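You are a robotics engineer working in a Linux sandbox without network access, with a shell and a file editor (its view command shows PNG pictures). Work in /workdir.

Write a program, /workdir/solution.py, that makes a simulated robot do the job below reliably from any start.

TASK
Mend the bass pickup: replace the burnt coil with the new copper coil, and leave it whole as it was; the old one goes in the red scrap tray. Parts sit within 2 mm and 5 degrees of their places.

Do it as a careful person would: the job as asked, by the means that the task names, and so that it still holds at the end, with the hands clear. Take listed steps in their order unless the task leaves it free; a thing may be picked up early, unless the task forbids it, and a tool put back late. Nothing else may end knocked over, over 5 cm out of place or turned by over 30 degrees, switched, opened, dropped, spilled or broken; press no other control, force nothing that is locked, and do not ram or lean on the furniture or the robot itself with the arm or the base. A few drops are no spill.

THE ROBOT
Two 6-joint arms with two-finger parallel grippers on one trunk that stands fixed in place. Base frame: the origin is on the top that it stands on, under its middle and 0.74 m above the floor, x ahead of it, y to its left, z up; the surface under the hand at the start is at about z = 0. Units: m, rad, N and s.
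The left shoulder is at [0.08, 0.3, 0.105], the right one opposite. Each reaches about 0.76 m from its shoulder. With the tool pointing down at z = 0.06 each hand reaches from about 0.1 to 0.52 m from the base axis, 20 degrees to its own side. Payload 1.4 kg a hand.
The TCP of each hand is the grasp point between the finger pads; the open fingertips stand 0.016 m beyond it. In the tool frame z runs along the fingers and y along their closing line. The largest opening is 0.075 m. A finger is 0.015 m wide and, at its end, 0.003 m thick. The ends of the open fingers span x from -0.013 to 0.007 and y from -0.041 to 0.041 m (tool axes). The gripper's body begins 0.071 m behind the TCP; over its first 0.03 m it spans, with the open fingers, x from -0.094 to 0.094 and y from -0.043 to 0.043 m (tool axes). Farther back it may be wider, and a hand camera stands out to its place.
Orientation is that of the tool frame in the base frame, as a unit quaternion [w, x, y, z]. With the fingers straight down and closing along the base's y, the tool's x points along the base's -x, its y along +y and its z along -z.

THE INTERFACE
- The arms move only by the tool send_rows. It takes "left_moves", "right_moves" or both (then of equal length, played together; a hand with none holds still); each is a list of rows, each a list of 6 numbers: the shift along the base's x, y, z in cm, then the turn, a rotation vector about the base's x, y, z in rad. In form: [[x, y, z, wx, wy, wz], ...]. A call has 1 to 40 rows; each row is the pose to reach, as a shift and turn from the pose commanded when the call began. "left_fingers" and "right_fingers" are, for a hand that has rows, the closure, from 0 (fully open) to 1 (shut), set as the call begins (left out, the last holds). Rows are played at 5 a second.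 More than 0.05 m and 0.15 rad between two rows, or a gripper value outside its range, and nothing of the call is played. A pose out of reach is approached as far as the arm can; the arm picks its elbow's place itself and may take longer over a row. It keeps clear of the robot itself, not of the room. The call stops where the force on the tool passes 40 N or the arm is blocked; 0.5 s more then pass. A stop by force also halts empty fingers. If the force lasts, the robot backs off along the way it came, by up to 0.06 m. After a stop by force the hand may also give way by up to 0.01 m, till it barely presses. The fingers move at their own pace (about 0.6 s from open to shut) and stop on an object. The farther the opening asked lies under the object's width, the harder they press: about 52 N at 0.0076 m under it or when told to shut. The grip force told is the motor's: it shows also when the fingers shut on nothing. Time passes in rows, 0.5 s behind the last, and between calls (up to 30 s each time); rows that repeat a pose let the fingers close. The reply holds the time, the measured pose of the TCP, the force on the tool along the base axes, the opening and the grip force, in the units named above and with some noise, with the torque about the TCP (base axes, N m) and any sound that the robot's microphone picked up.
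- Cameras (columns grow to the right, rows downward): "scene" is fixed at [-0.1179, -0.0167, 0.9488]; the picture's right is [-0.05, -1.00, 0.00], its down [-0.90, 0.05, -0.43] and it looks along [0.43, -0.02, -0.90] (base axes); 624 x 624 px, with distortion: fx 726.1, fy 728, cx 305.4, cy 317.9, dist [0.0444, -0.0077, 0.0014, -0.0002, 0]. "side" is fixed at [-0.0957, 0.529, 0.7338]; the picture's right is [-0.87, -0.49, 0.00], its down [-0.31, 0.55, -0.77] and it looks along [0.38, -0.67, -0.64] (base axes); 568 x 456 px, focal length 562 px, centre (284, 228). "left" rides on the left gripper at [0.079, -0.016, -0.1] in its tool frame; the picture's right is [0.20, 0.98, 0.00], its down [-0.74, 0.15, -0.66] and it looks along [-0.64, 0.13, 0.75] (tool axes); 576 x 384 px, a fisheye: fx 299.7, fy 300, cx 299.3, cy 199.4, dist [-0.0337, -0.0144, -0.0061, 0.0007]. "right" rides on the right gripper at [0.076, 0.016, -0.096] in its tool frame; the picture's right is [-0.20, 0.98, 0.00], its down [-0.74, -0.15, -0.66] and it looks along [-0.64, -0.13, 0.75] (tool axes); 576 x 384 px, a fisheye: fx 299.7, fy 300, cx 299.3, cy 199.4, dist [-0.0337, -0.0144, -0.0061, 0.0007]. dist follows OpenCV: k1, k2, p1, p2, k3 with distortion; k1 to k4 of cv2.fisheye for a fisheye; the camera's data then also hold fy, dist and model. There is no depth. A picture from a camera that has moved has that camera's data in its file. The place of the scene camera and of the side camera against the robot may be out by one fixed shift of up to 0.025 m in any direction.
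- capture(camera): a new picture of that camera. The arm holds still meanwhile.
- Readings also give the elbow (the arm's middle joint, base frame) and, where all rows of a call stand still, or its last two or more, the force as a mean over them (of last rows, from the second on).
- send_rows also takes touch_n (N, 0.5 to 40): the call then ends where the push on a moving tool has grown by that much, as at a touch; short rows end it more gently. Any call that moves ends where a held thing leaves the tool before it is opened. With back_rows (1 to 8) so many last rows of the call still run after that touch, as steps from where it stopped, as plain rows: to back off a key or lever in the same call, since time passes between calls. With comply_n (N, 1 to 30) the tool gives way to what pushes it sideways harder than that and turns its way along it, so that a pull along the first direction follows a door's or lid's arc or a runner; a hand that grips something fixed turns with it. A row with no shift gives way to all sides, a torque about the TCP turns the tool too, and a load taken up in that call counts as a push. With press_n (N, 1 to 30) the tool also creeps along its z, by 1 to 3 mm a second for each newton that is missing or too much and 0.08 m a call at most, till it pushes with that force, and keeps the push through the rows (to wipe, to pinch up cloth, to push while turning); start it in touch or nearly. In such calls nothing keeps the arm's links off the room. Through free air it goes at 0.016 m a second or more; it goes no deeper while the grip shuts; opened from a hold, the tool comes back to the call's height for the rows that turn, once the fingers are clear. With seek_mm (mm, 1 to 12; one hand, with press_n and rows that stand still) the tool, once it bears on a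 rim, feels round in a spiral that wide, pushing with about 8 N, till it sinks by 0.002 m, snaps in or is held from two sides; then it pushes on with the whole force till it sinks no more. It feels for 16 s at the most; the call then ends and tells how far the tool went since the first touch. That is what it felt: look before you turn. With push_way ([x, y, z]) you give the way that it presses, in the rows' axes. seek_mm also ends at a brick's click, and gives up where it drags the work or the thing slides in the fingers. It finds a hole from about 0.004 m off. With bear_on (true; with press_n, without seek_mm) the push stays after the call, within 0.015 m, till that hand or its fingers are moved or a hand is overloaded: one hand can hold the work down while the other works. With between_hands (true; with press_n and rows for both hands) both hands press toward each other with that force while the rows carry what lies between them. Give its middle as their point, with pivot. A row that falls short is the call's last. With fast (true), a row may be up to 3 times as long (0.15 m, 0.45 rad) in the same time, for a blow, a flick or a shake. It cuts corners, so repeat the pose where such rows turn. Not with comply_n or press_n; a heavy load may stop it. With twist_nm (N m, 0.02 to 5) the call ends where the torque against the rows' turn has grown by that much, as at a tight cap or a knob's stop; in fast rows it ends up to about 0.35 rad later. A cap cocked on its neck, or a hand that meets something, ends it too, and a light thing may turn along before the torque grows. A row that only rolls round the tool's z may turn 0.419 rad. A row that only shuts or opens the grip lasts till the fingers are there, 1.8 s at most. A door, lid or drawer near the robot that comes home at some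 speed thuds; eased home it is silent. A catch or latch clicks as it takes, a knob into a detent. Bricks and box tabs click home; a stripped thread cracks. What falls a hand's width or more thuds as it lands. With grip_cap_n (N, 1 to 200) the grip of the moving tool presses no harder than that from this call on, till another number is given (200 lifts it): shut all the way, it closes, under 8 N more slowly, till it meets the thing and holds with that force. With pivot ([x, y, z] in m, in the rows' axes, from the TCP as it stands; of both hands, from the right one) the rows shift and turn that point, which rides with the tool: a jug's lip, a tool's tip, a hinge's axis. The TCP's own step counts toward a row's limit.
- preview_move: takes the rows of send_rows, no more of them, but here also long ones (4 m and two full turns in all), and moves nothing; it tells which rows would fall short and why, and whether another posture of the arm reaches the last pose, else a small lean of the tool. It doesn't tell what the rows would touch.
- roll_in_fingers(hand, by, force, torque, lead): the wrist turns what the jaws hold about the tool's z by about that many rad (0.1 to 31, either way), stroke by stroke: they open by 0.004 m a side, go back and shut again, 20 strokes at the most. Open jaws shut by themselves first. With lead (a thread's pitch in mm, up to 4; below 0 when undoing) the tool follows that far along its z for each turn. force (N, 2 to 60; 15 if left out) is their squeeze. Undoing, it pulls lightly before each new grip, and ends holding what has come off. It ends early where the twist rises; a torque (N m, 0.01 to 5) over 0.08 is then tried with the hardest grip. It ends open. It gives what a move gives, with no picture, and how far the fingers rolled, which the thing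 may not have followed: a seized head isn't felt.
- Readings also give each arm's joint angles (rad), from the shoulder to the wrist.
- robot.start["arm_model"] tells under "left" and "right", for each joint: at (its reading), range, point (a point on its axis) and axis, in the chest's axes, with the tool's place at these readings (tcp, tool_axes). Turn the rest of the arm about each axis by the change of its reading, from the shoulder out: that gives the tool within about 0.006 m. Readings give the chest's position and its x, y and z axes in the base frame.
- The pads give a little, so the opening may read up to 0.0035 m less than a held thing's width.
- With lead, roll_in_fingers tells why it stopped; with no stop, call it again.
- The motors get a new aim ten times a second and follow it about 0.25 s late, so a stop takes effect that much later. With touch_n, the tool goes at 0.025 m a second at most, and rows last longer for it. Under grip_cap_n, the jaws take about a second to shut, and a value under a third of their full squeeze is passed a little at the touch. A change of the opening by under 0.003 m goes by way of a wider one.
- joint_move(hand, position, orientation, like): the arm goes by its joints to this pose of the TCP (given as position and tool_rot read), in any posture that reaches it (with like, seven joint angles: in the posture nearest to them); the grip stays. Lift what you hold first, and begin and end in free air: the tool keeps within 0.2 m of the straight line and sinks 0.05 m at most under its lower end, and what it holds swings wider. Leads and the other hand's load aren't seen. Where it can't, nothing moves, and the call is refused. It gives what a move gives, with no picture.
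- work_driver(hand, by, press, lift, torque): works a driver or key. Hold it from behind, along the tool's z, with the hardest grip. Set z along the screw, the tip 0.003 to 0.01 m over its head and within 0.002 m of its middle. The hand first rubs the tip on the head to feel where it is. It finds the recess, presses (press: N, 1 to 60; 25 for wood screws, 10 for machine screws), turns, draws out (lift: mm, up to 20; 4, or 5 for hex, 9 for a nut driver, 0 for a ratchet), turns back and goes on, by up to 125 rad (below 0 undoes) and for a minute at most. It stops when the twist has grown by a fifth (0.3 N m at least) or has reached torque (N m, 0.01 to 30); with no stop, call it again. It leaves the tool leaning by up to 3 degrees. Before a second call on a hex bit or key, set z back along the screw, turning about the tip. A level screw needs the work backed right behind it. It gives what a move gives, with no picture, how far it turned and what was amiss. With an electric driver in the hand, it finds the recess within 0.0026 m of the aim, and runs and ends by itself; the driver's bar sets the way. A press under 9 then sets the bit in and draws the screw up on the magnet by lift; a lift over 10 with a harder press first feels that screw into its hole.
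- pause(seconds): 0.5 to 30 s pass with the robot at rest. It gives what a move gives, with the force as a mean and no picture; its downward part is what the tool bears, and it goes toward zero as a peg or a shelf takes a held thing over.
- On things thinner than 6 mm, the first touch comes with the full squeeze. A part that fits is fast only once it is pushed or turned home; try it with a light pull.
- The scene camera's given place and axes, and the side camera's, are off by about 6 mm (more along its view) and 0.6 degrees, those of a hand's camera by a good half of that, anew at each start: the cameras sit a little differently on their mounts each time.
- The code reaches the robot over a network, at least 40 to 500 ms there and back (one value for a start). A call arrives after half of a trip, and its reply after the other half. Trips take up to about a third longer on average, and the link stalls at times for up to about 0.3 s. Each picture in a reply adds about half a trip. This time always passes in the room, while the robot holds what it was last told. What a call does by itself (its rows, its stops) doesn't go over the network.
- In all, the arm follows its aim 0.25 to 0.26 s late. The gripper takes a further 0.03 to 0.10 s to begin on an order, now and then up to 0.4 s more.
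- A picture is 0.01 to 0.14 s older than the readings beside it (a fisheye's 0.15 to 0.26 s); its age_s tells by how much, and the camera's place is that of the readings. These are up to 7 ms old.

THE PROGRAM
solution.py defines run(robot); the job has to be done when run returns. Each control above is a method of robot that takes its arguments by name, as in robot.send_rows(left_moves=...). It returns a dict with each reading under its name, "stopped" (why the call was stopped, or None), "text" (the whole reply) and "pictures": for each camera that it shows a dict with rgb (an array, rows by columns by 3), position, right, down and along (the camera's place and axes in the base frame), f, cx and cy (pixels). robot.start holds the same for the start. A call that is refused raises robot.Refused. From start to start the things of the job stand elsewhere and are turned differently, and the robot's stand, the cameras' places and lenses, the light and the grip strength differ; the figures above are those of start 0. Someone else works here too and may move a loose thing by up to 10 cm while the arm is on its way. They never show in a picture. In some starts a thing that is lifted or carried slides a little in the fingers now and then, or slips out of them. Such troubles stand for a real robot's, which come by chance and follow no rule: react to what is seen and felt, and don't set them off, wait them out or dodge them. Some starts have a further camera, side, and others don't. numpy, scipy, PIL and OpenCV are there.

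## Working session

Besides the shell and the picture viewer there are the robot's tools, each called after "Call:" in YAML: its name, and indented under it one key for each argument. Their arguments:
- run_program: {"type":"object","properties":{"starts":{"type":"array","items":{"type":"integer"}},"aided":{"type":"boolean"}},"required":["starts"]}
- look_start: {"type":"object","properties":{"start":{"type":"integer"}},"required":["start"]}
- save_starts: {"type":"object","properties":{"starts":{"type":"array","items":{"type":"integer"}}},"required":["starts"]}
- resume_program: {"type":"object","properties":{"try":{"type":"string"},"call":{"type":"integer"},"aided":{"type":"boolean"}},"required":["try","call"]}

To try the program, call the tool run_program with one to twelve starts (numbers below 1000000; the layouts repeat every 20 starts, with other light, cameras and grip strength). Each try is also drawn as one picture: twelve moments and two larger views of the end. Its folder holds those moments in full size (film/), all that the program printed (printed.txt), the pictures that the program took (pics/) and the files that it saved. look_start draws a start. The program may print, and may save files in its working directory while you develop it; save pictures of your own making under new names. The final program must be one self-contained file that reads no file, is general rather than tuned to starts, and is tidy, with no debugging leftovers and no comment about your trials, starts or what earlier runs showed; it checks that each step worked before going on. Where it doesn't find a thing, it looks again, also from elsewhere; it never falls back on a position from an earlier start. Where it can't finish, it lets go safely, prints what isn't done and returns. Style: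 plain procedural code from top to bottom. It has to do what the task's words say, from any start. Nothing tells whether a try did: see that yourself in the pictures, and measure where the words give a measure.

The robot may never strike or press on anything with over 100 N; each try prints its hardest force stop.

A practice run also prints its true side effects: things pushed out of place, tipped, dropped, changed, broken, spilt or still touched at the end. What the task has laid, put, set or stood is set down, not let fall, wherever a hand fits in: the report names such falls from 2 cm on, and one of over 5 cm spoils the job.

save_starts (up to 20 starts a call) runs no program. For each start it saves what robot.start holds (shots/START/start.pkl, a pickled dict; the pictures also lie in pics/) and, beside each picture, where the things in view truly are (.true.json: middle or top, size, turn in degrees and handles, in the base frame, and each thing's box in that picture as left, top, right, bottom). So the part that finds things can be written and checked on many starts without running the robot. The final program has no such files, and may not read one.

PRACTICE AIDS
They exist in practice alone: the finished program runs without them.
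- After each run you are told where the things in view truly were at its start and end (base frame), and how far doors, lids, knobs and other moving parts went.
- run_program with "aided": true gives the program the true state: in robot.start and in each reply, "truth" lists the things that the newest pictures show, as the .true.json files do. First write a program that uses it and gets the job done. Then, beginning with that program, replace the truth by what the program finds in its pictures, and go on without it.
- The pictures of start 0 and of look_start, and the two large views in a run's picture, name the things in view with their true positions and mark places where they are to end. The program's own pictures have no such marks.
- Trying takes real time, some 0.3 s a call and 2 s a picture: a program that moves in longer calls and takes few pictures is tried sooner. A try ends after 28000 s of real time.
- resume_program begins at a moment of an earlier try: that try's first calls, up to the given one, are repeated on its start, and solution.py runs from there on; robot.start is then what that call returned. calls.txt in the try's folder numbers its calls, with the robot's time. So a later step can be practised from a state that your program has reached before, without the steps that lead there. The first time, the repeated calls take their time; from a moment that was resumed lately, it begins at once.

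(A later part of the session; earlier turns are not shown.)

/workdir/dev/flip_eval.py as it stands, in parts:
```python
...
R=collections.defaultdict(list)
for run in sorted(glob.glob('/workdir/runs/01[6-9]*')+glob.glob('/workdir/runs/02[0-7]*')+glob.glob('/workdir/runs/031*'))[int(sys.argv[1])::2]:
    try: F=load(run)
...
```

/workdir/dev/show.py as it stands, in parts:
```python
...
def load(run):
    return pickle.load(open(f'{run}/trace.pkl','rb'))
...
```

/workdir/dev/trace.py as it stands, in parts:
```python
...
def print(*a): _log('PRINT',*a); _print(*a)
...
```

```bash
cd /workdir && sed -i "s#02\[0-7\]\*#02[01267]*#" dev/flip_eval.py && cat > /tmp/fl.py <<'EOF'
import pickle,numpy as np,collections
R=collections.defaultdict(list)
for i in (0,1):
    for k,v in pickle.load(open(f'/tmp/flip{i}.pkl','rb')).items(): R[k]+=v
for k,v in sorted(R.items()):
    a=np.array([x[:6] for x in v],float); print(k,len(v))
    for j,nm in enumerate('up.s up.c up.z fl.s fl.c fl.z'.split()): print('   ',nm,np.percentile(a[:,j],[0,5,25,50,75,95,100]).round(1))
    d=a[:,3]-a[:,0]; print('    diff',np.percentile(d,[0,5,25,50,75,95,100]).round(1))
    for i in np.argsort(d if k[0] else -d)[:5]: print('      ',*v[i])
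EOF
(python3 dev/flip_eval.py 0 & python3 dev/flip_eval.py 1; wait); python3 /tmp/fl.py
```

```text
(False, 'far') 127
    up.s [23.  59.3 71.5 77.  82.  87.7 96. ]
    up.c [ 46.   82.3  97.  100.  100.  100.  100. ]
    up.z [-2.9 -1.7 -0.7 -0.2  0.8  2.1  3.1]
    fl.s [23.  48.3 62.  73.  83.  90.7 97. ]
    fl.c [ 69.   88.   96.5 100.  100.  100.  100. ]
    fl.z [-5.5 -4.5 -3.2 -1.7 -0.8  0.2  0.5]
    diff [-32.  -25.  -11.   -3.    3.   13.7  38. ]
       48 81 -0.1 86 91 -4.1 016_26 262
       75 90 -0.0 96 89 -3.9 017_31 79
       41 83 0.1 60 100 -0.1 022_64 93
       81 99 0.1 97 99 -3.1 021_52 69
       78 99 -0.6 92 99 -3.4 016_43 136
(False, 'near') 130
    up.s [49.  64.9 75.  79.  82.  87.6 91. ]
    up.c [ 57.   92.4  99.  100.  100.  100.  100. ]
    up.z [-2.6 -1.6 -0.7  0.1  1.2  3.   4.7]
    fl.s [29.  41.4 54.  59.  64.  70.  79. ]
    fl.c [ 52.  92.  99. 100. 100. 100. 100.]
    fl.z [-5.3 -4.5 -3.2 -2.5 -1.2  0.2  1.2]
    diff [-47.  -40.1 -26.  -19.  -13.   -3.   14. ]
       60 100 3.1 74 100 1.2 019_41 66
       58 100 3.3 69 100 1.0 018_54 72
       67 100 2.2 70 100 0.3 019_41 183
       62 100 1.4 65 100 -1.0 018_51 179
       66 98 3.3 67 98 0.7 019_33 71
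(True, 'far') 31
    up.s [28.  32.5 63.  71.  72.  75.  78. ]
    up.c [ 67.  86. 100. 100. 100. 100. 100.]
    up.z [0.4 0.6 3.  4.1 4.5 5.4 5.9]
    fl.s [ 78.   80.5  96.5  98.   99.   99.5 100. ]
    fl.c [ 68.  86. 100. 100. 100. 100. 100.]
    fl.z [-1.1 -0.7 -0.   0.2  1.1  2.6  3.3]
    diff [20.  21.  26.  27.  33.5 46.  54. ]
       78 100 3.6 98 100 0.4 019_36 207
       75 100 0.4 95 100 0.2 019_36 230
       75 100 3.1 97 100 -0.7 017_28 319
       72 100 5.6 98 100 1.1 019_36 408
       73 93 4.2 99 93 -0.0 031_96 180
(True, 'near') 41
    up.s [21. 22. 67. 71. 72. 73. 74.]
    up.c [ 98.  99. 100. 100. 100. 100. 100.]
    up.z [0.  0.1 3.8 4.7 5.3 6.2 6.8]
    fl.s [82. 90. 94. 95. 98. 99. 99.]
    fl.c [ 98.  99. 100. 100. 100. 100. 100.]
    fl.z [-2.  -1.7 -1.  -0.2  1.1  3.3  4.2]
    diff [21. 22. 25. 27. 28. 68. 73.]
       71 100 6.1 92 100 0.9 019_36 509
       73 100 4.5 94 100 -1.0 031_96 261
       73 100 4.8 95 100 -0.4 031_96 277
       71 100 6.2 93 100 1.1 019_36 498
       71 100 4.5 94 100 -0.4 017_28 299
```

```bash
cd /workdir && ls && ls src dev && wc -l src/*
```

```text
dev
pics
runs
shots
solution.py
src
start0
dev:
armfit.py
ba.py
ba2.py
base0.py
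base1.py
build.py
e1.py
e2.py
e3.py
e4.py
e5.py
e6.py
e7.py
ed.py
faces.py
final_truth.py
fing.py
fing2.py
flip_eval.py
holes_eval.py
inject.py
kin0.py
lib.py
margins.py
mkresume.py
mont.py
moved.py
nearby_eval.py
nudged.py
plan.py
plan_screen.py
plot.py
radius_eval.py
refit_cmp.py
resid.py
resid2.py
resume.py
ring_eval.py
scores.py
screen_col.py
screen_eval.py
show.py
side_eval.py
sum.sh
topdir.py
topple_test.py
tr.sh
trace.py
u.py

src:
a_head.py
b_shapes.py
c_vision.py
d_arm.py
e_look.py
f_job.py
   76 src/a_head.py
  178 src/b_shapes.py
  252 src/c_vision.py
  170 src/d_arm.py
  398 src/e_look.py
  392 src/f_job.py
 1466 total
```

```bash
cd /workdir && cat src/a_head.py src/b_shapes.py
```

```text
"""Mend the bass pickup.

The right hand lifts the cover, the white coil and the steel screen off the pole pins and
parks them, lays the burnt coil in the scrap tray, and stacks the copper coil, the screen,
the white coil and the cover back on the pins. Things are located by fitting their outlines
to the pictures, and every grasp and fit is steered and checked with the hand camera.

Lengths are in mm, angles in rad, poses are 4 x 4 matrices. A part's frame has its origin
under its middle, x along the row of holes (to a coil's round end) and z up.
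"""
from types import SimpleNamespace

import cv2
import numpy as np
from scipy.ndimage import map_coordinates
from scipy.optimize import least_squares
from scipy.spatial import ConvexHull
from scipy.spatial.transform import Rotation

DEG = np.pi / 180
inv = np.linalg.inv
norm = np.linalg.norm


# ---------------------------------------------------------------- poses

def frame(shift=(0, 0, 0), turn=(0, 0, 0)):
    T = np.eye(4)
    T[:3, :3] = cv2.Rodrigues(np.array(turn, float))[0]
    T[:3, 3] = shift
    return T


def level(x, y, z, heading):
    return frame((x, y, z), (0, 0, heading))


def turn_of(T):
    return Rotation.from_matrix(T[:3, :3]).as_rotvec()


def heading_of(T):
    return np.arctan2(T[1, 0], T[0, 0])


def tilt_of(T):
    return np.arccos(np.clip(T[2, 2], -1, 1))


def offset_of(A, B):
    """Shift and turn that lead from A to B, in the axes of A."""
    D = inv(A) @ B
    return np.r_[D[:3, 3], turn_of(D)]


def apply(T, points):
    return np.asarray(points, float) @ T[:3, :3].T + T[:3, 3]


def wrap(angle):
    return (angle + np.pi) % (2 * np.pi) - np.pi


OVER = frame(turn=(np.pi, 0, 0))        # a level frame -> the tool pointing down, and back
END_FOR_END = frame(turn=(0, 0, np.pi))


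def raised(pose, height):
    return frame((0, 0, height)) @ pose


def aligned(pose, like):
    """The pose, turned end for end if that makes it point like the other."""
    return pose if pose[:3, 0] @ like[:3, 0] > 0 else pose @ END_FOR_END


# ---------------------------------------------------------------- shapes
# An outline is a table of points on level edges, with the columns: place (3), outward
# direction (3), height of the wall under the edge, whether the wall's foot counts where the
# wall is seen (a silhouette), and the step in colour from outside to inside (3, 0 if unknown).

HOLES = np.array([-28.5, -9.5, 9.5, 28.5])
SEAT = 25.0                             # top of the base plate
PIN_TOP = 52.0
TRAY_FLOOR = 4.0
BLOCK = (84.55, 34.75, 20.9)            # half length, half width, height


def edge_rows(places, outward, wall, silhouette, step):
    outward = np.broadcast_to(outward, places.shape)
    return np.hstack([places, outward, np.tile([wall, silhouette, *step], (len(places), 1))])


def straight(a, b, z, outward, spacing, wall=0, silhouette=0, step=(0, 0, 0)):
    n = max(2, int(norm(np.subtract(b, a)) / spacing))
    places = np.linspace([*a, z], [*b, z], n + 2)[1:-1]
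    return edge_rows(places, [*outward, 0], wall, silhouette, step)


def curve(x, y, z, radius, first, last, n, wall=0):
    angles = np.linspace(first, last, 2 * n + 1)[1::2] * DEG
    outward = np.column_stack([np.cos(angles), np.sin(angles), 0 * angles])
    return edge_rows([x, y, z] + radius * outward, outward, wall, 0, (0, 0, 0))


def long_sides(x0, x1, half, z, spacing, **kind):
    return [straight((x0, s * half), (x1, s * half), z, (0, s), spacing, **kind) for s in (1, -1)]


def short_sides(x0, x1, half, z, spacing, **kind):
    return [straight((x, -half), (x, half), z, (s, 0), spacing, **kind) for x, s in ((x0, -1), (x1, 1))]


def hole_rims(radius, z):
    return [curve(x, 0, z, radius, 0, 360, 18) for x in HOLES]


def box_points(x0, x1, half, z0, z1):
    return np.array([(x, y, z) for x in np.linspace(x0, x1, 7) for y in (-half, half) for z in (z0, z1)])


def coil_outline(half, height, corner, hole):
    a, b = corner - 43, half - corner
    return np.vstack(long_sides(a, 43 - half, half, height, 3, wall=height) + hole_rims(hole, height) + [
        curve(43 - half, 0, height, half, -90, 90, 22, height),
        straight((-43, -b), (-43, b), height, (-1, 0), 1.2, height),
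        curve(a, b, height, corner, 90, 180, 6, height),
        curve(a, -b, height, corner, 180, 270, 6, height)])


def cover_outline():
    a, b, z = 46.4, 13.18, 27.5
    return np.vstack(long_sides(-a, a, b, z, 3, wall=z) + short_sides(-a, a, b, z, 1.5, wall=z)
                     + short_sides(-a, a, b, z, 1.5, wall=z, silhouette=1) + hole_rims(3.3, z))


def hollow_outline():
    """The cover upside down shows the edge from its rim to its dark inside."""
    a, b, z, inward = 44.6, 11.4, 27.5, (-0.45, -0.5, -0.7)
    return np.vstack(long_sides(-a, a, b, z, 2, step=inward) + short_sides(-a, a, b, z, 1, step=inward)
                     + short_sides(-46.4, 46.4, b, z, 2, wall=z, silhouette=1))


def screen_outline():
    sheet = dict(wall=1, silhouette=1)
    holes = np.vstack(hole_rims(3.33, 1))
    holes[:, 3:6] *= -1
    holes[:, 6:8] = 0.8, 1
    return np.vstack([holes] + short_sides(-42.95, 42.95, 10.85, 1, 1, **sheet)
                     + long_sides(-43, -36, 10.85, 1, 1.1, **sheet) + long_sides(36, 43, 10.85, 1, 1.1, **sheet)
                     + long_sides(-34, 34, 9.6, 7, 3, step=(-0.58, -0.58, -0.58)) + long_sides(-34, 34, 10.85, 7, 6))


def holder_outline():
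    a, b, z = BLOCK
    wood = dict(wall=z - 1.15, silhouette=1, step=(0.9, 0.2, -0.4))
    plate = dict(wall=3, silhouette=1, step=(-0.8, -0.55, -0.2))
    brass = dict(wall=2, silhouette=1, step=(0.7, 0.7, 0.1))
    rows = long_sides(-a, a, b, z, 3.5, **wood) + short_sides(-a, a, b, z, 2, **wood)
    rows += long_sides(-55.5, 55.5, 13.5, SEAT, 3, **plate) + short_sides(-55.5, 55.5, 13.5, SEAT, 0.6, **plate)
    for s in (1, -1):
        rows.append(straight((s * 51.1, -8.5), (s * 51.1, 8.5), 28.55, (-s, 0), 0.8, **brass))
    rows = np.vstack(rows)
    return rows[(np.abs(np.abs(rows[:, 0]) - 55.5) > 0.1) | (np.abs(rows[:, 1]) > 9.8)]


def tray_outline():
    a, b, z, corner = 58.3, 33.4, 25.5, 11.3
    rows = long_sides(-a, a, b + corner, z, 4) + short_sides(-a - corner, a + corner, b, z, 3)
    rows += [curve(a * x, b * y, z, corner, first, first + 90, 8)
             for x, y, first in ((1, 1, 0), (-1, 1, 90), (-1, -1, 180), (1, -1, 270))]
    return np.vstack(rows)


def form(outline, length, width, height, face, bite=0, keyed=False, toppled=False, sideways=False):
    """A thing in one attitude.

    face is the height of the plane that shows best from above, bite how far the fingertips reach
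    below the top, and keyed whether its two ends differ.
    """
    return dict(outline=outline, length=length, width=width, height=height, face=face, bite=bite, keyed=keyed,
                toppled=toppled, sideways=sideways, body=box_points(-length / 2, length / 2, width / 2, 0, height))


def on_side(length, width, height, rounding):
    """A part that lies on its side, with its ends rounded off."""
    a, b = length / 2, width / 2
    flank = (2 * rounding - a, a - 2 * rounding, b, height, 2)
    rows = long_sides(*flank, wall=height) + long_sides(*flank, wall=height, silhouette=1)
    rows += short_sides(rounding / 9 - a, a - rounding / 9, b, height - rounding, 1, wall=height - 2 * rounding, silhouette=1)
    return form(np.vstack(rows), length, width, height, height, 0.4 * height, toppled=True, sideways=True)


def screen_on_side():
    """The screen on its side shows little but its upper rim."""
    rows = long_sides(-35, 35, 3.5, 21.7, 2) + short_sides(-35, 35, 3.5, 21.7, 0.6)
    return form(np.vstack(rows), 86, 7, 21.7, 21.7, 8.7, toppled=True, sideways=True)


def pickup_part(name, seat, *attitudes):
    """seat is the height of its foot on the pins; the first attitude is the upright one."""
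    return SimpleNamespace(name=name, seat=seat, attitudes=attitudes, **attitudes[0])


def set_attitude(part, attitude):
    vars(part).update(attitude)


HOLDER = SimpleNamespace(name="holder", **form(holder_outline(), 2 * BLOCK[0], 2 * BLOCK[1], BLOCK[2], BLOCK[2]))
TRAY = SimpleNamespace(name="scrap tray", **form(tray_outline(), 140, 90, 26, 26))
COIL = form(coil_outline(10.7, 11, 6, 3.25), 86, 21, 11, 11, 7.7, True), on_side(86, 11, 21, 4.5)
BURNT = pickup_part("burnt coil", SEAT, *COIL)
COPPER = pickup_part("copper coil", SEAT, *COIL)
SCREEN = pickup_part("steel screen", SEAT + 11, form(screen_outline(), 86, 21.7, 7, 1, 4.7), screen_on_side())
WHITE = pickup_part("white coil", SEAT + 12, form(coil_outline(9.1, 13, 4, 3.3), 86, 18, 13, 13, 5, True),
                    on_side(86, 13, 18, 4))
COVER = pickup_part("cover", SEAT, form(cover_outline(), 92.8, 26.4, 27.5, 27.5, 16), on_side(92.8, 27.5, 26.4, 0),
                    form(hollow_outline(), 92.8, 26.4, 27.5, 27.5, 11, toppled=True))
PINS = [box_points(x - 3, x + 3, 3, SEAT, PIN_TOP) for x in HOLES]
HOLDER_BODIES = [HOLDER.body, box_points(-72, 72, 13.5, 0, SEAT), *PINS]
TRAY_BODIES = [box_points(-70, 70, 45, 0, TRAY_FLOOR)] + [
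    wall * side for wall in (box_points(66, 70, 45, 0, 26), box_points(-70, 70, 2, 0, 26) + [0, 43, 0])
    for side in ([1, 1, 1], [-1, -1, 1])]

# Corners of a finger as the hand camera sees it: tool x, y beyond half the opening, tool z.
FINGER = np.array([[7.13, 24.53, -53.13], [7.22, 7.5, -12.46], [6.87, 2.71, 15.66], [4.49, 0.36, 17.69],
                   [-8.8, -0.4, 9.92], [-53.09, 2.44, -39.92]])
FINGERTIP = 16.0


def finger_points(side, gap, spacing=1.5):
    """Points along one finger's silhouette, each with the direction of its edge."""
    corners = (FINGER + [0, gap / 2, 0]) * [1, side, 1]
    places, ways = [], []
    for a, b in zip(corners, corners[1:]):
        n = max(3, int(norm(b - a) / spacing))
        places.append(a + np.linspace(0.14, 0.86, n)[:, None] * (b - a))
        ways.append(np.tile(side * (b - a) / norm(b - a), (n, 1)))
    return np.vstack(places), np.vstack(ways)


def finger_bodies(gap):
    base = [[7, 0, -60], [7, 28, -62], [-30, 0, -60]]
    lower = np.vstack([FINGER[1:5], [[7, 0, -12], [-25, 0, -12]]])
    upper = np.vstack([FINGER[[0, 1, 5]], base, [[7, 0, -12], [-25, 0, -12]]])
    return [(corners + [0, gap / 2, 0]) * [1, side, 1] for corners in (lower, upper) for side in (1, -1)]


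def hand_points(gap):
    """Points on the underside of the fingers and of the gripper's body."""
    points = [(x, side * (gap / 2 + y), z) for z, thick in ((16, 3), (2, 5), (-12, 7.5), (-33, 16), (-53, 25))
              for x in np.linspace(0.8 * z - 22, 7, 6) for y in (0, thick) for side in (1, -1)]
    return np.array(points + [(x, y, z) for x in np.linspace(-94, 94, 20) for y in (-43, 0, 43) for z in (-71, -86, -101)])
```

```bash
cd /workdir && cat src/c_vision.py src/d_arm.py
```

```text
# ---------------------------------------------------------------- pictures

def given_place(picture):
    axes = np.column_stack([picture["right"], picture["down"], picture["along"]])
    return frame(np.array(picture["position"]) * 1000, Rotation.from_matrix(axes).as_rotvec())


def new_view(picture, place):
    """A picture made ready for measuring; place is the camera's pose."""
    rgb = cv2.GaussianBlur(picture["rgb"].astype(np.float32), (3, 3), 0.45)
    height, width = rgb.shape[:2]
    view = SimpleNamespace(rgb=rgb, place=place, size=np.array([width, height]),
                           focal=np.array([picture["f"], picture.get("fy", picture["f"])]),
                           centre=np.array([picture["cx"], picture["cy"]]),
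                           fisheye=picture.get("model") == "fisheye",
                           dist=np.r_[picture.get("dist", []), np.zeros(5)], hidden=[])
    rows = slice(0, height // 2) if view.fisheye else slice(height // 4, 3 * height // 4)
    pixels = rgb[rows, width // 6:5 * width // 6].reshape(-1, 3)[::5] + 4
    grey = pixels[(np.abs(np.log(pixels[:, 0] / pixels[:, 2])) < 0.35) & (pixels[:, 1] > 55)]
    view.table = np.median(grey if len(grey) > 50 else pixels, axis=0)
    return view


def project(view, points, pose=np.eye(4)):
    """Pixels of points given in the frame of pose."""
    P = apply(inv(view.place) @ pose, points)
    k = view.dist
    if view.fisheye:
        r = np.hypot(P[..., :1], P[..., 1:2]) + 1e-9
        t = np.minimum(np.arctan2(r, P[..., 2:]), 1.45)
        flat = P[..., :2] / r * t * (1 + k[0] * t**2 + k[1] * t**4 + k[2] * t**6 + k[3] * t**8)
    else:
        flat = np.clip(P[..., :2] / np.maximum(P[..., 2:], 1), -1.5, 1.5)
        x, y = flat[..., :1], flat[..., 1:]
        r2 = x * x + y * y
        flat = flat * (1 + k[0] * r2 + k[1] * r2**2 + k[4] * r2**3) + np.concatenate(
            [2 * k[2] * x * y + k[3] * (r2 + 2 * x * x), k[2] * (r2 + 2 * y * y) + 2 * k[3] * x * y], -1)
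    return flat * view.focal + view.centre


def clear_at(view, pixels, bodies=()):
    """Which pixels lie in the picture and behind none of the convex bodies."""
    mask = np.zeros(view.size[::-1], np.uint8)
    for body in view.hidden + list(bodies):
        hull = cv2.convexHull(project(view, body).astype(np.float32)).round().astype(np.int32)
        cv2.fillConvexPoly(mask, hull, 1)
        cv2.polylines(mask, [hull], True, 1, 4)
    cell = np.clip(pixels.round().astype(int), 0, view.size - 1)
    inside = ((pixels > 3) & (pixels < view.size - 4)).all(-1)
    if view.fisheye:
        inside &= norm(pixels - view.centre, axis=-1) < 0.9 * view.focal[0]
    return inside & (mask[cell[..., 1], cell[..., 0]] == 0)


def colours_at(view, pixels):
    pixels = pixels.astype(np.float32)
    return cv2.remap(view.rgb, pixels[..., 0], pixels[..., 1], cv2.INTER_LINEAR, borderMode=cv2.BORDER_REPLICATE)


def ramp(value, zero, one):
    return np.clip((value - zero) / (one - zero), 0, 1)


def likeness(view, colours, thing):
    """From 0 to 1, how much colours look like the thing (the bare table for None)."""
    relative = np.log((np.maximum(colours, 0) + 4) / view.table)
    light = relative[..., 1]
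    red, blue = relative[..., 0] - light, relative[..., 2] - light
    if thing is HOLDER:
        return ramp(red - blue, 0.3, 0.5) * ramp(red, 0.55, 0.42) * ramp(light, -0.7, -0.4)
    if thing is TRAY:
        return ramp(red, 0.5, 0.75) * ramp(blue, -0.38, -0.25)
    if thing is COPPER:
        return ramp(red, 0.42, 0.56) * ramp(blue, -0.22, -0.36)
    if thing is COVER:
        return ramp(blue - red, 0.1, 0.3)
    if thing is BURNT:
        return ramp(light, -0.45, -0.75) * ramp(red - blue, 0.08, 0.25) * ramp(red, 0.8, 0.6)
    if thing is WHITE:
        return ramp(light + 4 * (red - blue), 0.15, 0.45) * ramp(red - blue, 0.45, 0.33) * ramp(light, -0.8, -0.5)
    if thing is SCREEN:
        return ramp(red - blue, -0.03, 0.04) * ramp(red - blue, 0.4, 0.25) * ramp(light, -1.2, -0.9) * ramp(light, 0.65, 0.42)
    return ramp(np.hypot(red, blue), 0.16, 0.09) * ramp(np.abs(light + 0.08), 0.5, 0.33)


def seen_points(view, outline, pose):
    """Outline points as seen from the camera: the foot of a wall that faces it is its silhouette."""
    eye = (inv(pose) @ view.place)[:3, 3]
    points = outline[:, :3].copy()
    facing = ((eye - points) * outline[:, 3:6]).sum(1) > 0
    points[:, 2] -= outline[:, 6] * outline[:, 7] * facing
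    return points, facing


def edge_offsets(view, pixels, normals, steps, reach, hue=0):
    """Distance along each normal to the nearest strong edge, and its strength; hue stresses a change of tint."""
    along = np.arange(-reach - 1, reach + 1.1, 0.5)
    tangents = normals[:, ::-1] * [-1, 1]
    at = (pixels[:, None, None] + along[:, None, None] * normals[:, None, None]
          + np.array([-0.7, 0.7])[:, None] * tangents[:, None, None])
    profile = np.stack([map_coordinates(view.rgb[..., c], [at[..., 1], at[..., 0]], order=3, prefilter=False)
                        for c in range(3)], -1).mean(2)
    fall = (profile[:, :-2] - profile[:, 2:]) * 100 / view.table[1]
    contrast = np.hypot(norm(fall, axis=2), hue * (fall[..., 0] - fall[..., 2]))
    strength = np.where(steps.any(1)[:, None], (fall * steps[:, None]).sum(2), contrast)
    before, here, after = strength[:, :-2], strength[:, 1:-1], strength[:, 2:]
    along = along[2:-2]
    merit = np.where((here >= before) & (here > after) & (here > 0), here, 0) ** 0.7 * np.exp(-(along / reach) ** 2)
    best = np.arange(len(pixels)), merit.argmax(1)
    bend = np.minimum(before[best] - 2 * here[best] + after[best], -1e-6)
    fine = np.clip(0.25 * (before[best] - after[best]) / bend, -0.25, 0.25)
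    return along[best[1]] + fine, np.where(merit[best] > 0, here[best], 0)


def measure_edges(view, thing, pose, bodies, reach):
    """Visible outline points of a thing, the pixels of their edges, the normals and the weights."""
    outline = thing.outline
    points, facing = seen_points(view, outline, pose)
    pixels = project(view, points, pose)
    way = project(view, points + 0.1 * np.cross([0, 0, 1], outline[:, 3:6]), pose) - pixels
    normals = way[:, ::-1] * [-1, 1] / (norm(way, axis=1)[:, None] + 1e-12)
    outward = project(view, points + 0.1 * outline[:, 3:6], pose) - pixels
    normals *= np.sign((normals * outward).sum(1))[:, None]
    wall = ((project(view, points - outline[:, 6:7] * [0, 0, 1], pose) - pixels) * normals).sum(1)
    sliver = facing & (outline[:, 7] == 0) & (wall > 0.6) & (wall < 3)
    use = clear_at(view, pixels, bodies) & ~sliver
    if use.sum() < 12:
        return None
    offsets, strength = edge_offsets(view, pixels[use], normals[use], outline[use, 8:], reach, 3 if thing is SCREEN else 0)
    return points[use], pixels[use] + offsets[:, None] * normals[use], normals[use], ramp(strength, 2, 12)


def fit_pose(view, thing, pose, expected, spread, bodies=(), reaches=(5, 3, 2, 1.5)):
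    """Pose at which a thing's outline lies on the picture's edges, and the share of it that does.

    spread tells how far (6 shifts and turns) the pose may lie from the expected one.
    """
    nudges = np.diag([0.02] * 3 + [0.0004] * 3)
    for reach in reaches:
        found = measure_edges(view, thing, pose, bodies, reach)
        if found is None:
            return pose, 0.0
        points, pixels, normals, weights = found
        for _ in range(3):
            miss, *moved = [((project(view, points, pose @ frame(d[:3], d[3:])) - pixels) * normals).sum(1)
                            for d in [np.zeros(6), *nudges]]
            slope = (np.array(moved) - miss).T / nudges.diagonal()
            weight = weights / (1 + (miss / (0.3 * reach)) ** 2) ** 2 / (0.45 * reach) ** 2
            change = -np.linalg.solve(slope.T @ (slope * weight[:, None]) + np.diag(1 / spread**2),
                                      slope.T @ (weight * miss) + offset_of(expected, pose) / spread**2)
            pose = pose @ frame(change[:3], change[3:])
    good = np.exp(-(miss / 0.8) ** 4) * ramp(weights, 0, 0.2)
    return pose, float(good.sum() / max(len(good), 0.4 * len(thing.outline)))


def plan_view(view, centre, half, z, cell, bodies=()):
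    """The picture laid flat on the level plane at height z: colours, and where they are valid."""
    steps = np.arange(-half, half + 1) * cell
    x, y = np.meshgrid(centre[0] + steps, centre[1] + steps)
    pixels = project(view, np.stack([x, y, np.full_like(x, z)], -1))
    return colours_at(view, pixels), clear_at(view, pixels, bodies)


def stencil(view, thing, pose, half, cell):
    """What a thing looks like in a plan view: edge directions, and its colour against its surroundings."""
    eye, z = view.place[:3, 3], pose[2, 3] + thing.face
    points = apply(pose, seen_points(view, thing.outline, pose)[0])
    flat = eye + (points - eye) * ((z - eye[2]) / (points[:, 2] - eye[2]))[:, None]
    cells = np.clip(((flat[:, :2] - pose[:2, 3]) / cell).round().astype(int) + half, 0, 2 * half)
    angles = 2 * (np.arctan2(thing.outline[:, 4], thing.outline[:, 3]) + heading_of(pose))
    marks = np.zeros((2 * half + 1, 2 * half + 1, 3), np.float32)
    np.add.at(marks, (cells[:, 1], cells[:, 0]), np.column_stack([np.cos(angles), np.sin(angles), 0 * angles]))
    marks /= len(cells)
    steps = np.arange(-half, half + 1) * cell
    x, y = np.abs(np.tensordot(pose[:2, :2].T, np.meshgrid(steps, steps), 1))
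    beyond = np.maximum(x - thing.length / 2, y - thing.width / 2)
    inner, outer = beyond < -1.5, (beyond > 1.5) & (beyond < 8)
    if thing is HOLDER:
        inner &= (x > 58) | (y > 15)
    marks[..., 2] = inner / inner.sum() - 0.5 * outer / outer.sum()
    return marks


def search(view, thing, centre, radius, headings, z=0.0, bodies=(), count=6):
    """The likeliest level poses of a thing with its foot at height z, the best first."""
    cell = 1.0 if view.fisheye and radius < 60 else 1.6
    half, free = int((np.hypot(thing.length, thing.width) / 2 + 12) / cell), int(radius / cell) + 1
    colours, valid = plan_view(view, centre, half + free, z + thing.face, cell, bodies)
    logs = cv2.GaussianBlur(np.log(colours + 25), (0, 0), 0.7)
    gx, gy = cv2.Sobel(logs, -1, 1, 0) / 8, cv2.Sobel(logs, -1, 0, 1) / 8
    cos2, sin2, power = (gx * gx - gy * gy).sum(2), (2 * gx * gy).sum(2), (gx * gx + gy * gy).sum(2)
    layers = np.dstack([cos2 / (power + 0.0015), sin2 / (power + 0.0015), likeness(view, colours, thing)])
    layers = cv2.GaussianBlur((layers * valid[..., None]).astype(np.float32), (0, 0), 0.7)
    scores = np.array([cv2.matchTemplate(layers, stencil(view, thing, level(*centre[:2], z, heading), half, cell),
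                                         cv2.TM_CCORR) for heading in headings])
    best, which = scores.max(0), scores.argmax(0)
    poses = []
    for _ in range(count):
        row, column = np.unravel_index(best.argmax(), best.shape)
        if best[row, column] > 0.2:
            poses.append(level(centre[0] + (column - free) * cell, centre[1] + (row - free) * cell,
                               z, headings[which[row, column]]))
        cv2.circle(best, (int(column), int(row)), int(max(4, radius / 8) / cell), -1, -1)
    return poses


def colour_share(view, thing, pose, bodies=()):
    """How much of the visible top of a thing has its colour."""
    y = 0.36 * thing.width if thing is HOLDER else 0.27 * thing.width
    points = [[(x, side * y, thing.face) for x in np.linspace(-0.44, 0.44, 19) * thing.length] for side in (1, -1)]
    pixels = project(view, points, pose)
    clear = clear_at(view, pixels, bodies)
    return float(likeness(view, colours_at(view, pixels), thing)[clear].mean()) if clear.sum() > 5 else 0.0


def shows_holes(view, pose, lines):
    """Whether a part's row of dark holes is seen along one of the lines (y, z) in the frame of pose."""
    along = np.arange(-38, 39.0)
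    points = [[(x + shift, y, z) for x in along] for shift in range(-6, 7, 2) for y, z in lines]
    light = colours_at(view, project(view, points, pose)).sum(-1)
    return (np.corrcoef(np.abs(along[:, None] - HOLES).min(1) < 3, light)[0, 1:] < -0.55).any()


def fit_mount(view, gap, given):
    """The hand camera's true pose on the tool, from the fingers' silhouettes, and the share that fits."""
    points, ways = map(np.vstack, zip(finger_points(1, gap), finger_points(-1, gap)))
    view.place = given
    pixels = project(view, points)
    way = project(view, points + 0.1 * ways) - pixels
    normals = way[:, ::-1] * [-1, 1] / norm(way, axis=1)[:, None]
    gy, gx = np.gradient(cv2.GaussianBlur(np.log(view.rgb.mean(2) + 10), (0, 0), 2))
    shifts = np.stack(np.meshgrid(*[np.arange(-15, 15.1, 1.2)] * 3), -1).reshape(-1, 3)
    u, v = np.clip(project(view, points[::2] - shifts[:, None]).round().astype(int), 0, view.size - 1).T
    rise = np.clip(gx[v, u] * normals[::2, :1] + gy[v, u] * normals[::2, 1:], -0.05, 0.08).mean(0)
    change = np.r_[shifts[rise.argmax()], 0, 0, 0]
    spread = np.array([5, 5, 5, 0.2 * DEG, 0.2 * DEG, 0.2 * DEG])

    def seen(change):
        view.place = frame(change[:3]) @ given @ frame(turn=change[3:])
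        return project(view, points)

    for reach in (5, 3, 2):
        pixels = seen(change)
        offsets, strength = edge_offsets(view, pixels, normals, np.full(points.shape, -0.58), reach)
        pixels += offsets[:, None] * normals
        weights = ramp(strength, 2, 12)
        change = least_squares(lambda c: np.r_[((seen(c) - pixels) * normals).sum(1) * weights / 0.4, c / spread],
                               change, loss="soft_l1", x_scale=spread).x
    miss = ((seen(change) - pixels) * normals).sum(1)
    return view.place, float(np.mean((np.abs(miss) < 0.7) & (weights > 0.1)))




# ---------------------------------------------------------------- the arm
# Friction makes each joint stop short of its command by its "play", so commands lead by that much.

JOINTS = [0, 1, 3, 4, 5, 6]             # the readings list one more joint, which never turns
GRIP_FORCE = 20
arm = SimpleNamespace()


def kinematics(joints):
    """Pose of the tool at these joint angles, and its Jacobian."""
    T, lines = frame(arm.chest), []
    for axis, point, angle in zip(arm.axes, arm.points, joints - arm.zero):
        lines.append((T[:3, :3] @ axis, apply(T, point)))
        T = T @ frame(point, axis * angle) @ frame(-point)
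    T = T @ arm.tcp
    axes, points = np.array(lines).transpose(1, 0, 2)
    return T, np.hstack([np.cross(axes, T[:3, 3] - points), axes]).T


def step_between(A, B):
    """Shift and turn from A to B in the base's axes."""
    return np.r_[B[:3, 3] - A[:3, 3], turn_of(B @ inv(A))]


def solve(pose, joints):
    for _ in range(30):
        T, jacobian = kinematics(joints)
        change = np.linalg.lstsq(jacobian, step_between(T, pose), rcond=None)[0]
        joints = joints + change / max(1, np.abs(change).max() / 0.3)
        if np.abs(change).max() < 1e-5:
            break
    return joints


def tool_at(joints):
    """Where the tool truly is at these readings."""
    return kinematics(joints + arm.offsets)[0]


def swing_to(place):
    """The direction from the arm's base to a place."""
    return np.arctan2(place[1] - arm.points[0, 1], place[0] - arm.points[0, 0])


def joints_for(pose):
    """Readings at which the tool truly is at a pose that points downward."""
    swing = swing_to(pose[:2, 3])
    return solve(pose, np.array([swing, 0.2, 1.6, 1.35, np.pi / 2, wrap(swing + np.pi - heading_of(pose))])) - arm.offsets


def reachable(pose, margin=0):
    joints = joints_for(pose)
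    return (norm(step_between(tool_at(joints), pose)) < 0.1
            and (joints > arm.limits[:, 0] + margin).all() and (joints < arm.limits[:, 1] - margin).all())


def read(reply):
    w, x, y, z = reply["right_tool_rot"]
    pose = frame(np.array(reply["right_position"]) * 1000, Rotation.from_quat([x, y, z, w]).as_rotvec())
    arm.joints = solve(pose, np.array(reply["right_joint angles"])[JOINTS])
    arm.tool = tool_at(arm.joints)
    arm.gap = reply["right_finger_gap"] * 1000
    arm.fell_short = any("out of reach" in key for key in reply)
    arm.stopped = reply["stopped"] or arm.fell_short


def start_arm(robot):
    model = robot.start["arm_model"]["right"]
    arm.robot = robot
    arm.chest = np.array(robot.start["chest position"]) * 1000
    arm.zero = np.array(model["at"])[JOINTS]
    arm.axes = np.array(model["axis"])[JOINTS]
    arm.axes /= norm(arm.axes, axis=1)[:, None]
    arm.points = np.array(model["point"])[JOINTS] * 1000
    arm.limits = np.array(model["range"])[JOINTS] + [0.04, -0.04]
    arm.tcp = frame(np.array(model["tcp"]) * 1000, Rotation.from_matrix(np.array(model["tool_axes"]).T).as_rotvec())
    arm.offsets = np.zeros(6)
    arm.play = np.array([7, 19, 18, 12, 12, 16]) / 1000
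    arm.doubt = np.full(6, 0.5)
    read(robot.start)
    arm.command = arm.joints.copy()


def rows_for(start, path):
    """The rows that lead from one joint command through others, with turns that run on past half a circle."""
    start, rows, last = kinematics(start)[0], [], np.zeros(3)
    for joints in path:
        step = step_between(start, kinematics(joints)[0])
        turn = step[3:]
        last = turn * (1 - 2 * np.pi / norm(turn)) if norm(turn - last) > np.pi else turn
        rows.append([*(step[:3] / 10).tolist(), *last.tolist()])
    return rows


def send(commands, **options):
    """Play a list of joint commands, in steps that a row can take."""
    steps = [arm.command]
    for joints in commands:
        size = step_between(kinematics(steps[-1])[0], kinematics(joints)[0])
        count = int(max(norm(size[:3]) / 42, norm(size[3:]) / 0.135)) + 1
        steps.extend(np.linspace(steps[-1], joints, count + 1)[1:])
    for first in range(0, len(steps) - 1, 40):
        read(arm.robot.send_rows(right_moves=rows_for(steps[first], steps[first + 1:first + 41]), **options))
        if arm.stopped:
            arm.command, arm.doubt = arm.joints.copy(), np.ones(6)
            return
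    arm.command = steps[-1].copy()


def follow(path, learn=True, **options):
    """Lead the joints along a list of joint angles; in free air, learn their play from the result."""
    commands, reached, side, run = [], arm.joints, np.zeros(6), np.zeros(6)
    for joints in path:
        moving = np.abs(joints - reached) > 0.0012
        way = np.where(moving, np.sign(joints - reached), side)
        run = np.where(way == side, run, 0) + np.abs(joints - reached) * moving
        reached, side = np.where(moving, joints, reached), way
        commands.append(joints + side * arm.play)
    send(commands, **options)
    if learn and not arm.stopped:
        clear = run > 0.012
        surprise = np.clip(arm.command - arm.joints - side * arm.play, -0.025, 0.025) * clear
        arm.command -= arm.doubt * surprise
        arm.play = np.clip(arm.play + 0.1 * (1 - arm.doubt) * side * surprise, 0.003, 0.035)
        arm.doubt = np.where(clear, np.maximum(0.15, arm.doubt / (1 + arm.doubt)), arm.doubt)


def path_through(poses, pace=20):
    """Joint angles that lead the tool through these poses, about pace mm apart."""
    path = [arm.joints]
    for pose in poses:
        start, end = path[-1], joints_for(pose)
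        count = int(max(norm(pose[:3, 3] - tool_at(start)[:3, 3]) / pace, np.abs(end - start).max() / 0.12)) + 1
        path.extend(np.linspace(start, end, count + 1)[1:])
    return [np.clip(joints, *arm.limits.T) for joints in path[1:]]


def glide(goal, pace=10, **options):
    """A short, straight move."""
    path = path_through([goal], pace)
    follow(path + path[-1:], **options)


def sway(poses):
    """Go through poses and come to rest at the last while rocking the joints, which undoes their friction.

    The joints rock against each other, so the tool hardly moves and gives way easily.
    """
    path = [joints_for(pose) for pose in poses] + [joints_for(poses[-1])] * 6
    excess = np.r_[np.full(len(poses), 0.004), np.linspace(0.003, -0.006, 6)]
    rocked = [joints + (-1) ** k * np.array([1, 1, -1, 1, 1, 1]) * (arm.play + extra)
              for k, (joints, extra) in enumerate(zip(path, excess))]
    send([*np.repeat(rocked, 2, axis=0), path[-1]])


def settle(goal, tolerance):
    """Bring the tool to a pose nearby in free air, to within tolerance at the ends of a part."""
    for _ in range(3):
        miss = offset_of(goal, arm.tool)
        if norm([*miss[:2], 0.7 * miss[2], 30 * miss[5]]) < tolerance:
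            return
        sway([goal])
        if not arm.stopped:
            arm.command, arm.doubt = arm.joints.copy(), np.full(6, 0.15)


def set_fingers(opening):
    send([arm.command] * 2, right_fingers=float(np.clip(1 - opening / 75, 0, 1)), grip_cap_n=GRIP_FORCE)
```

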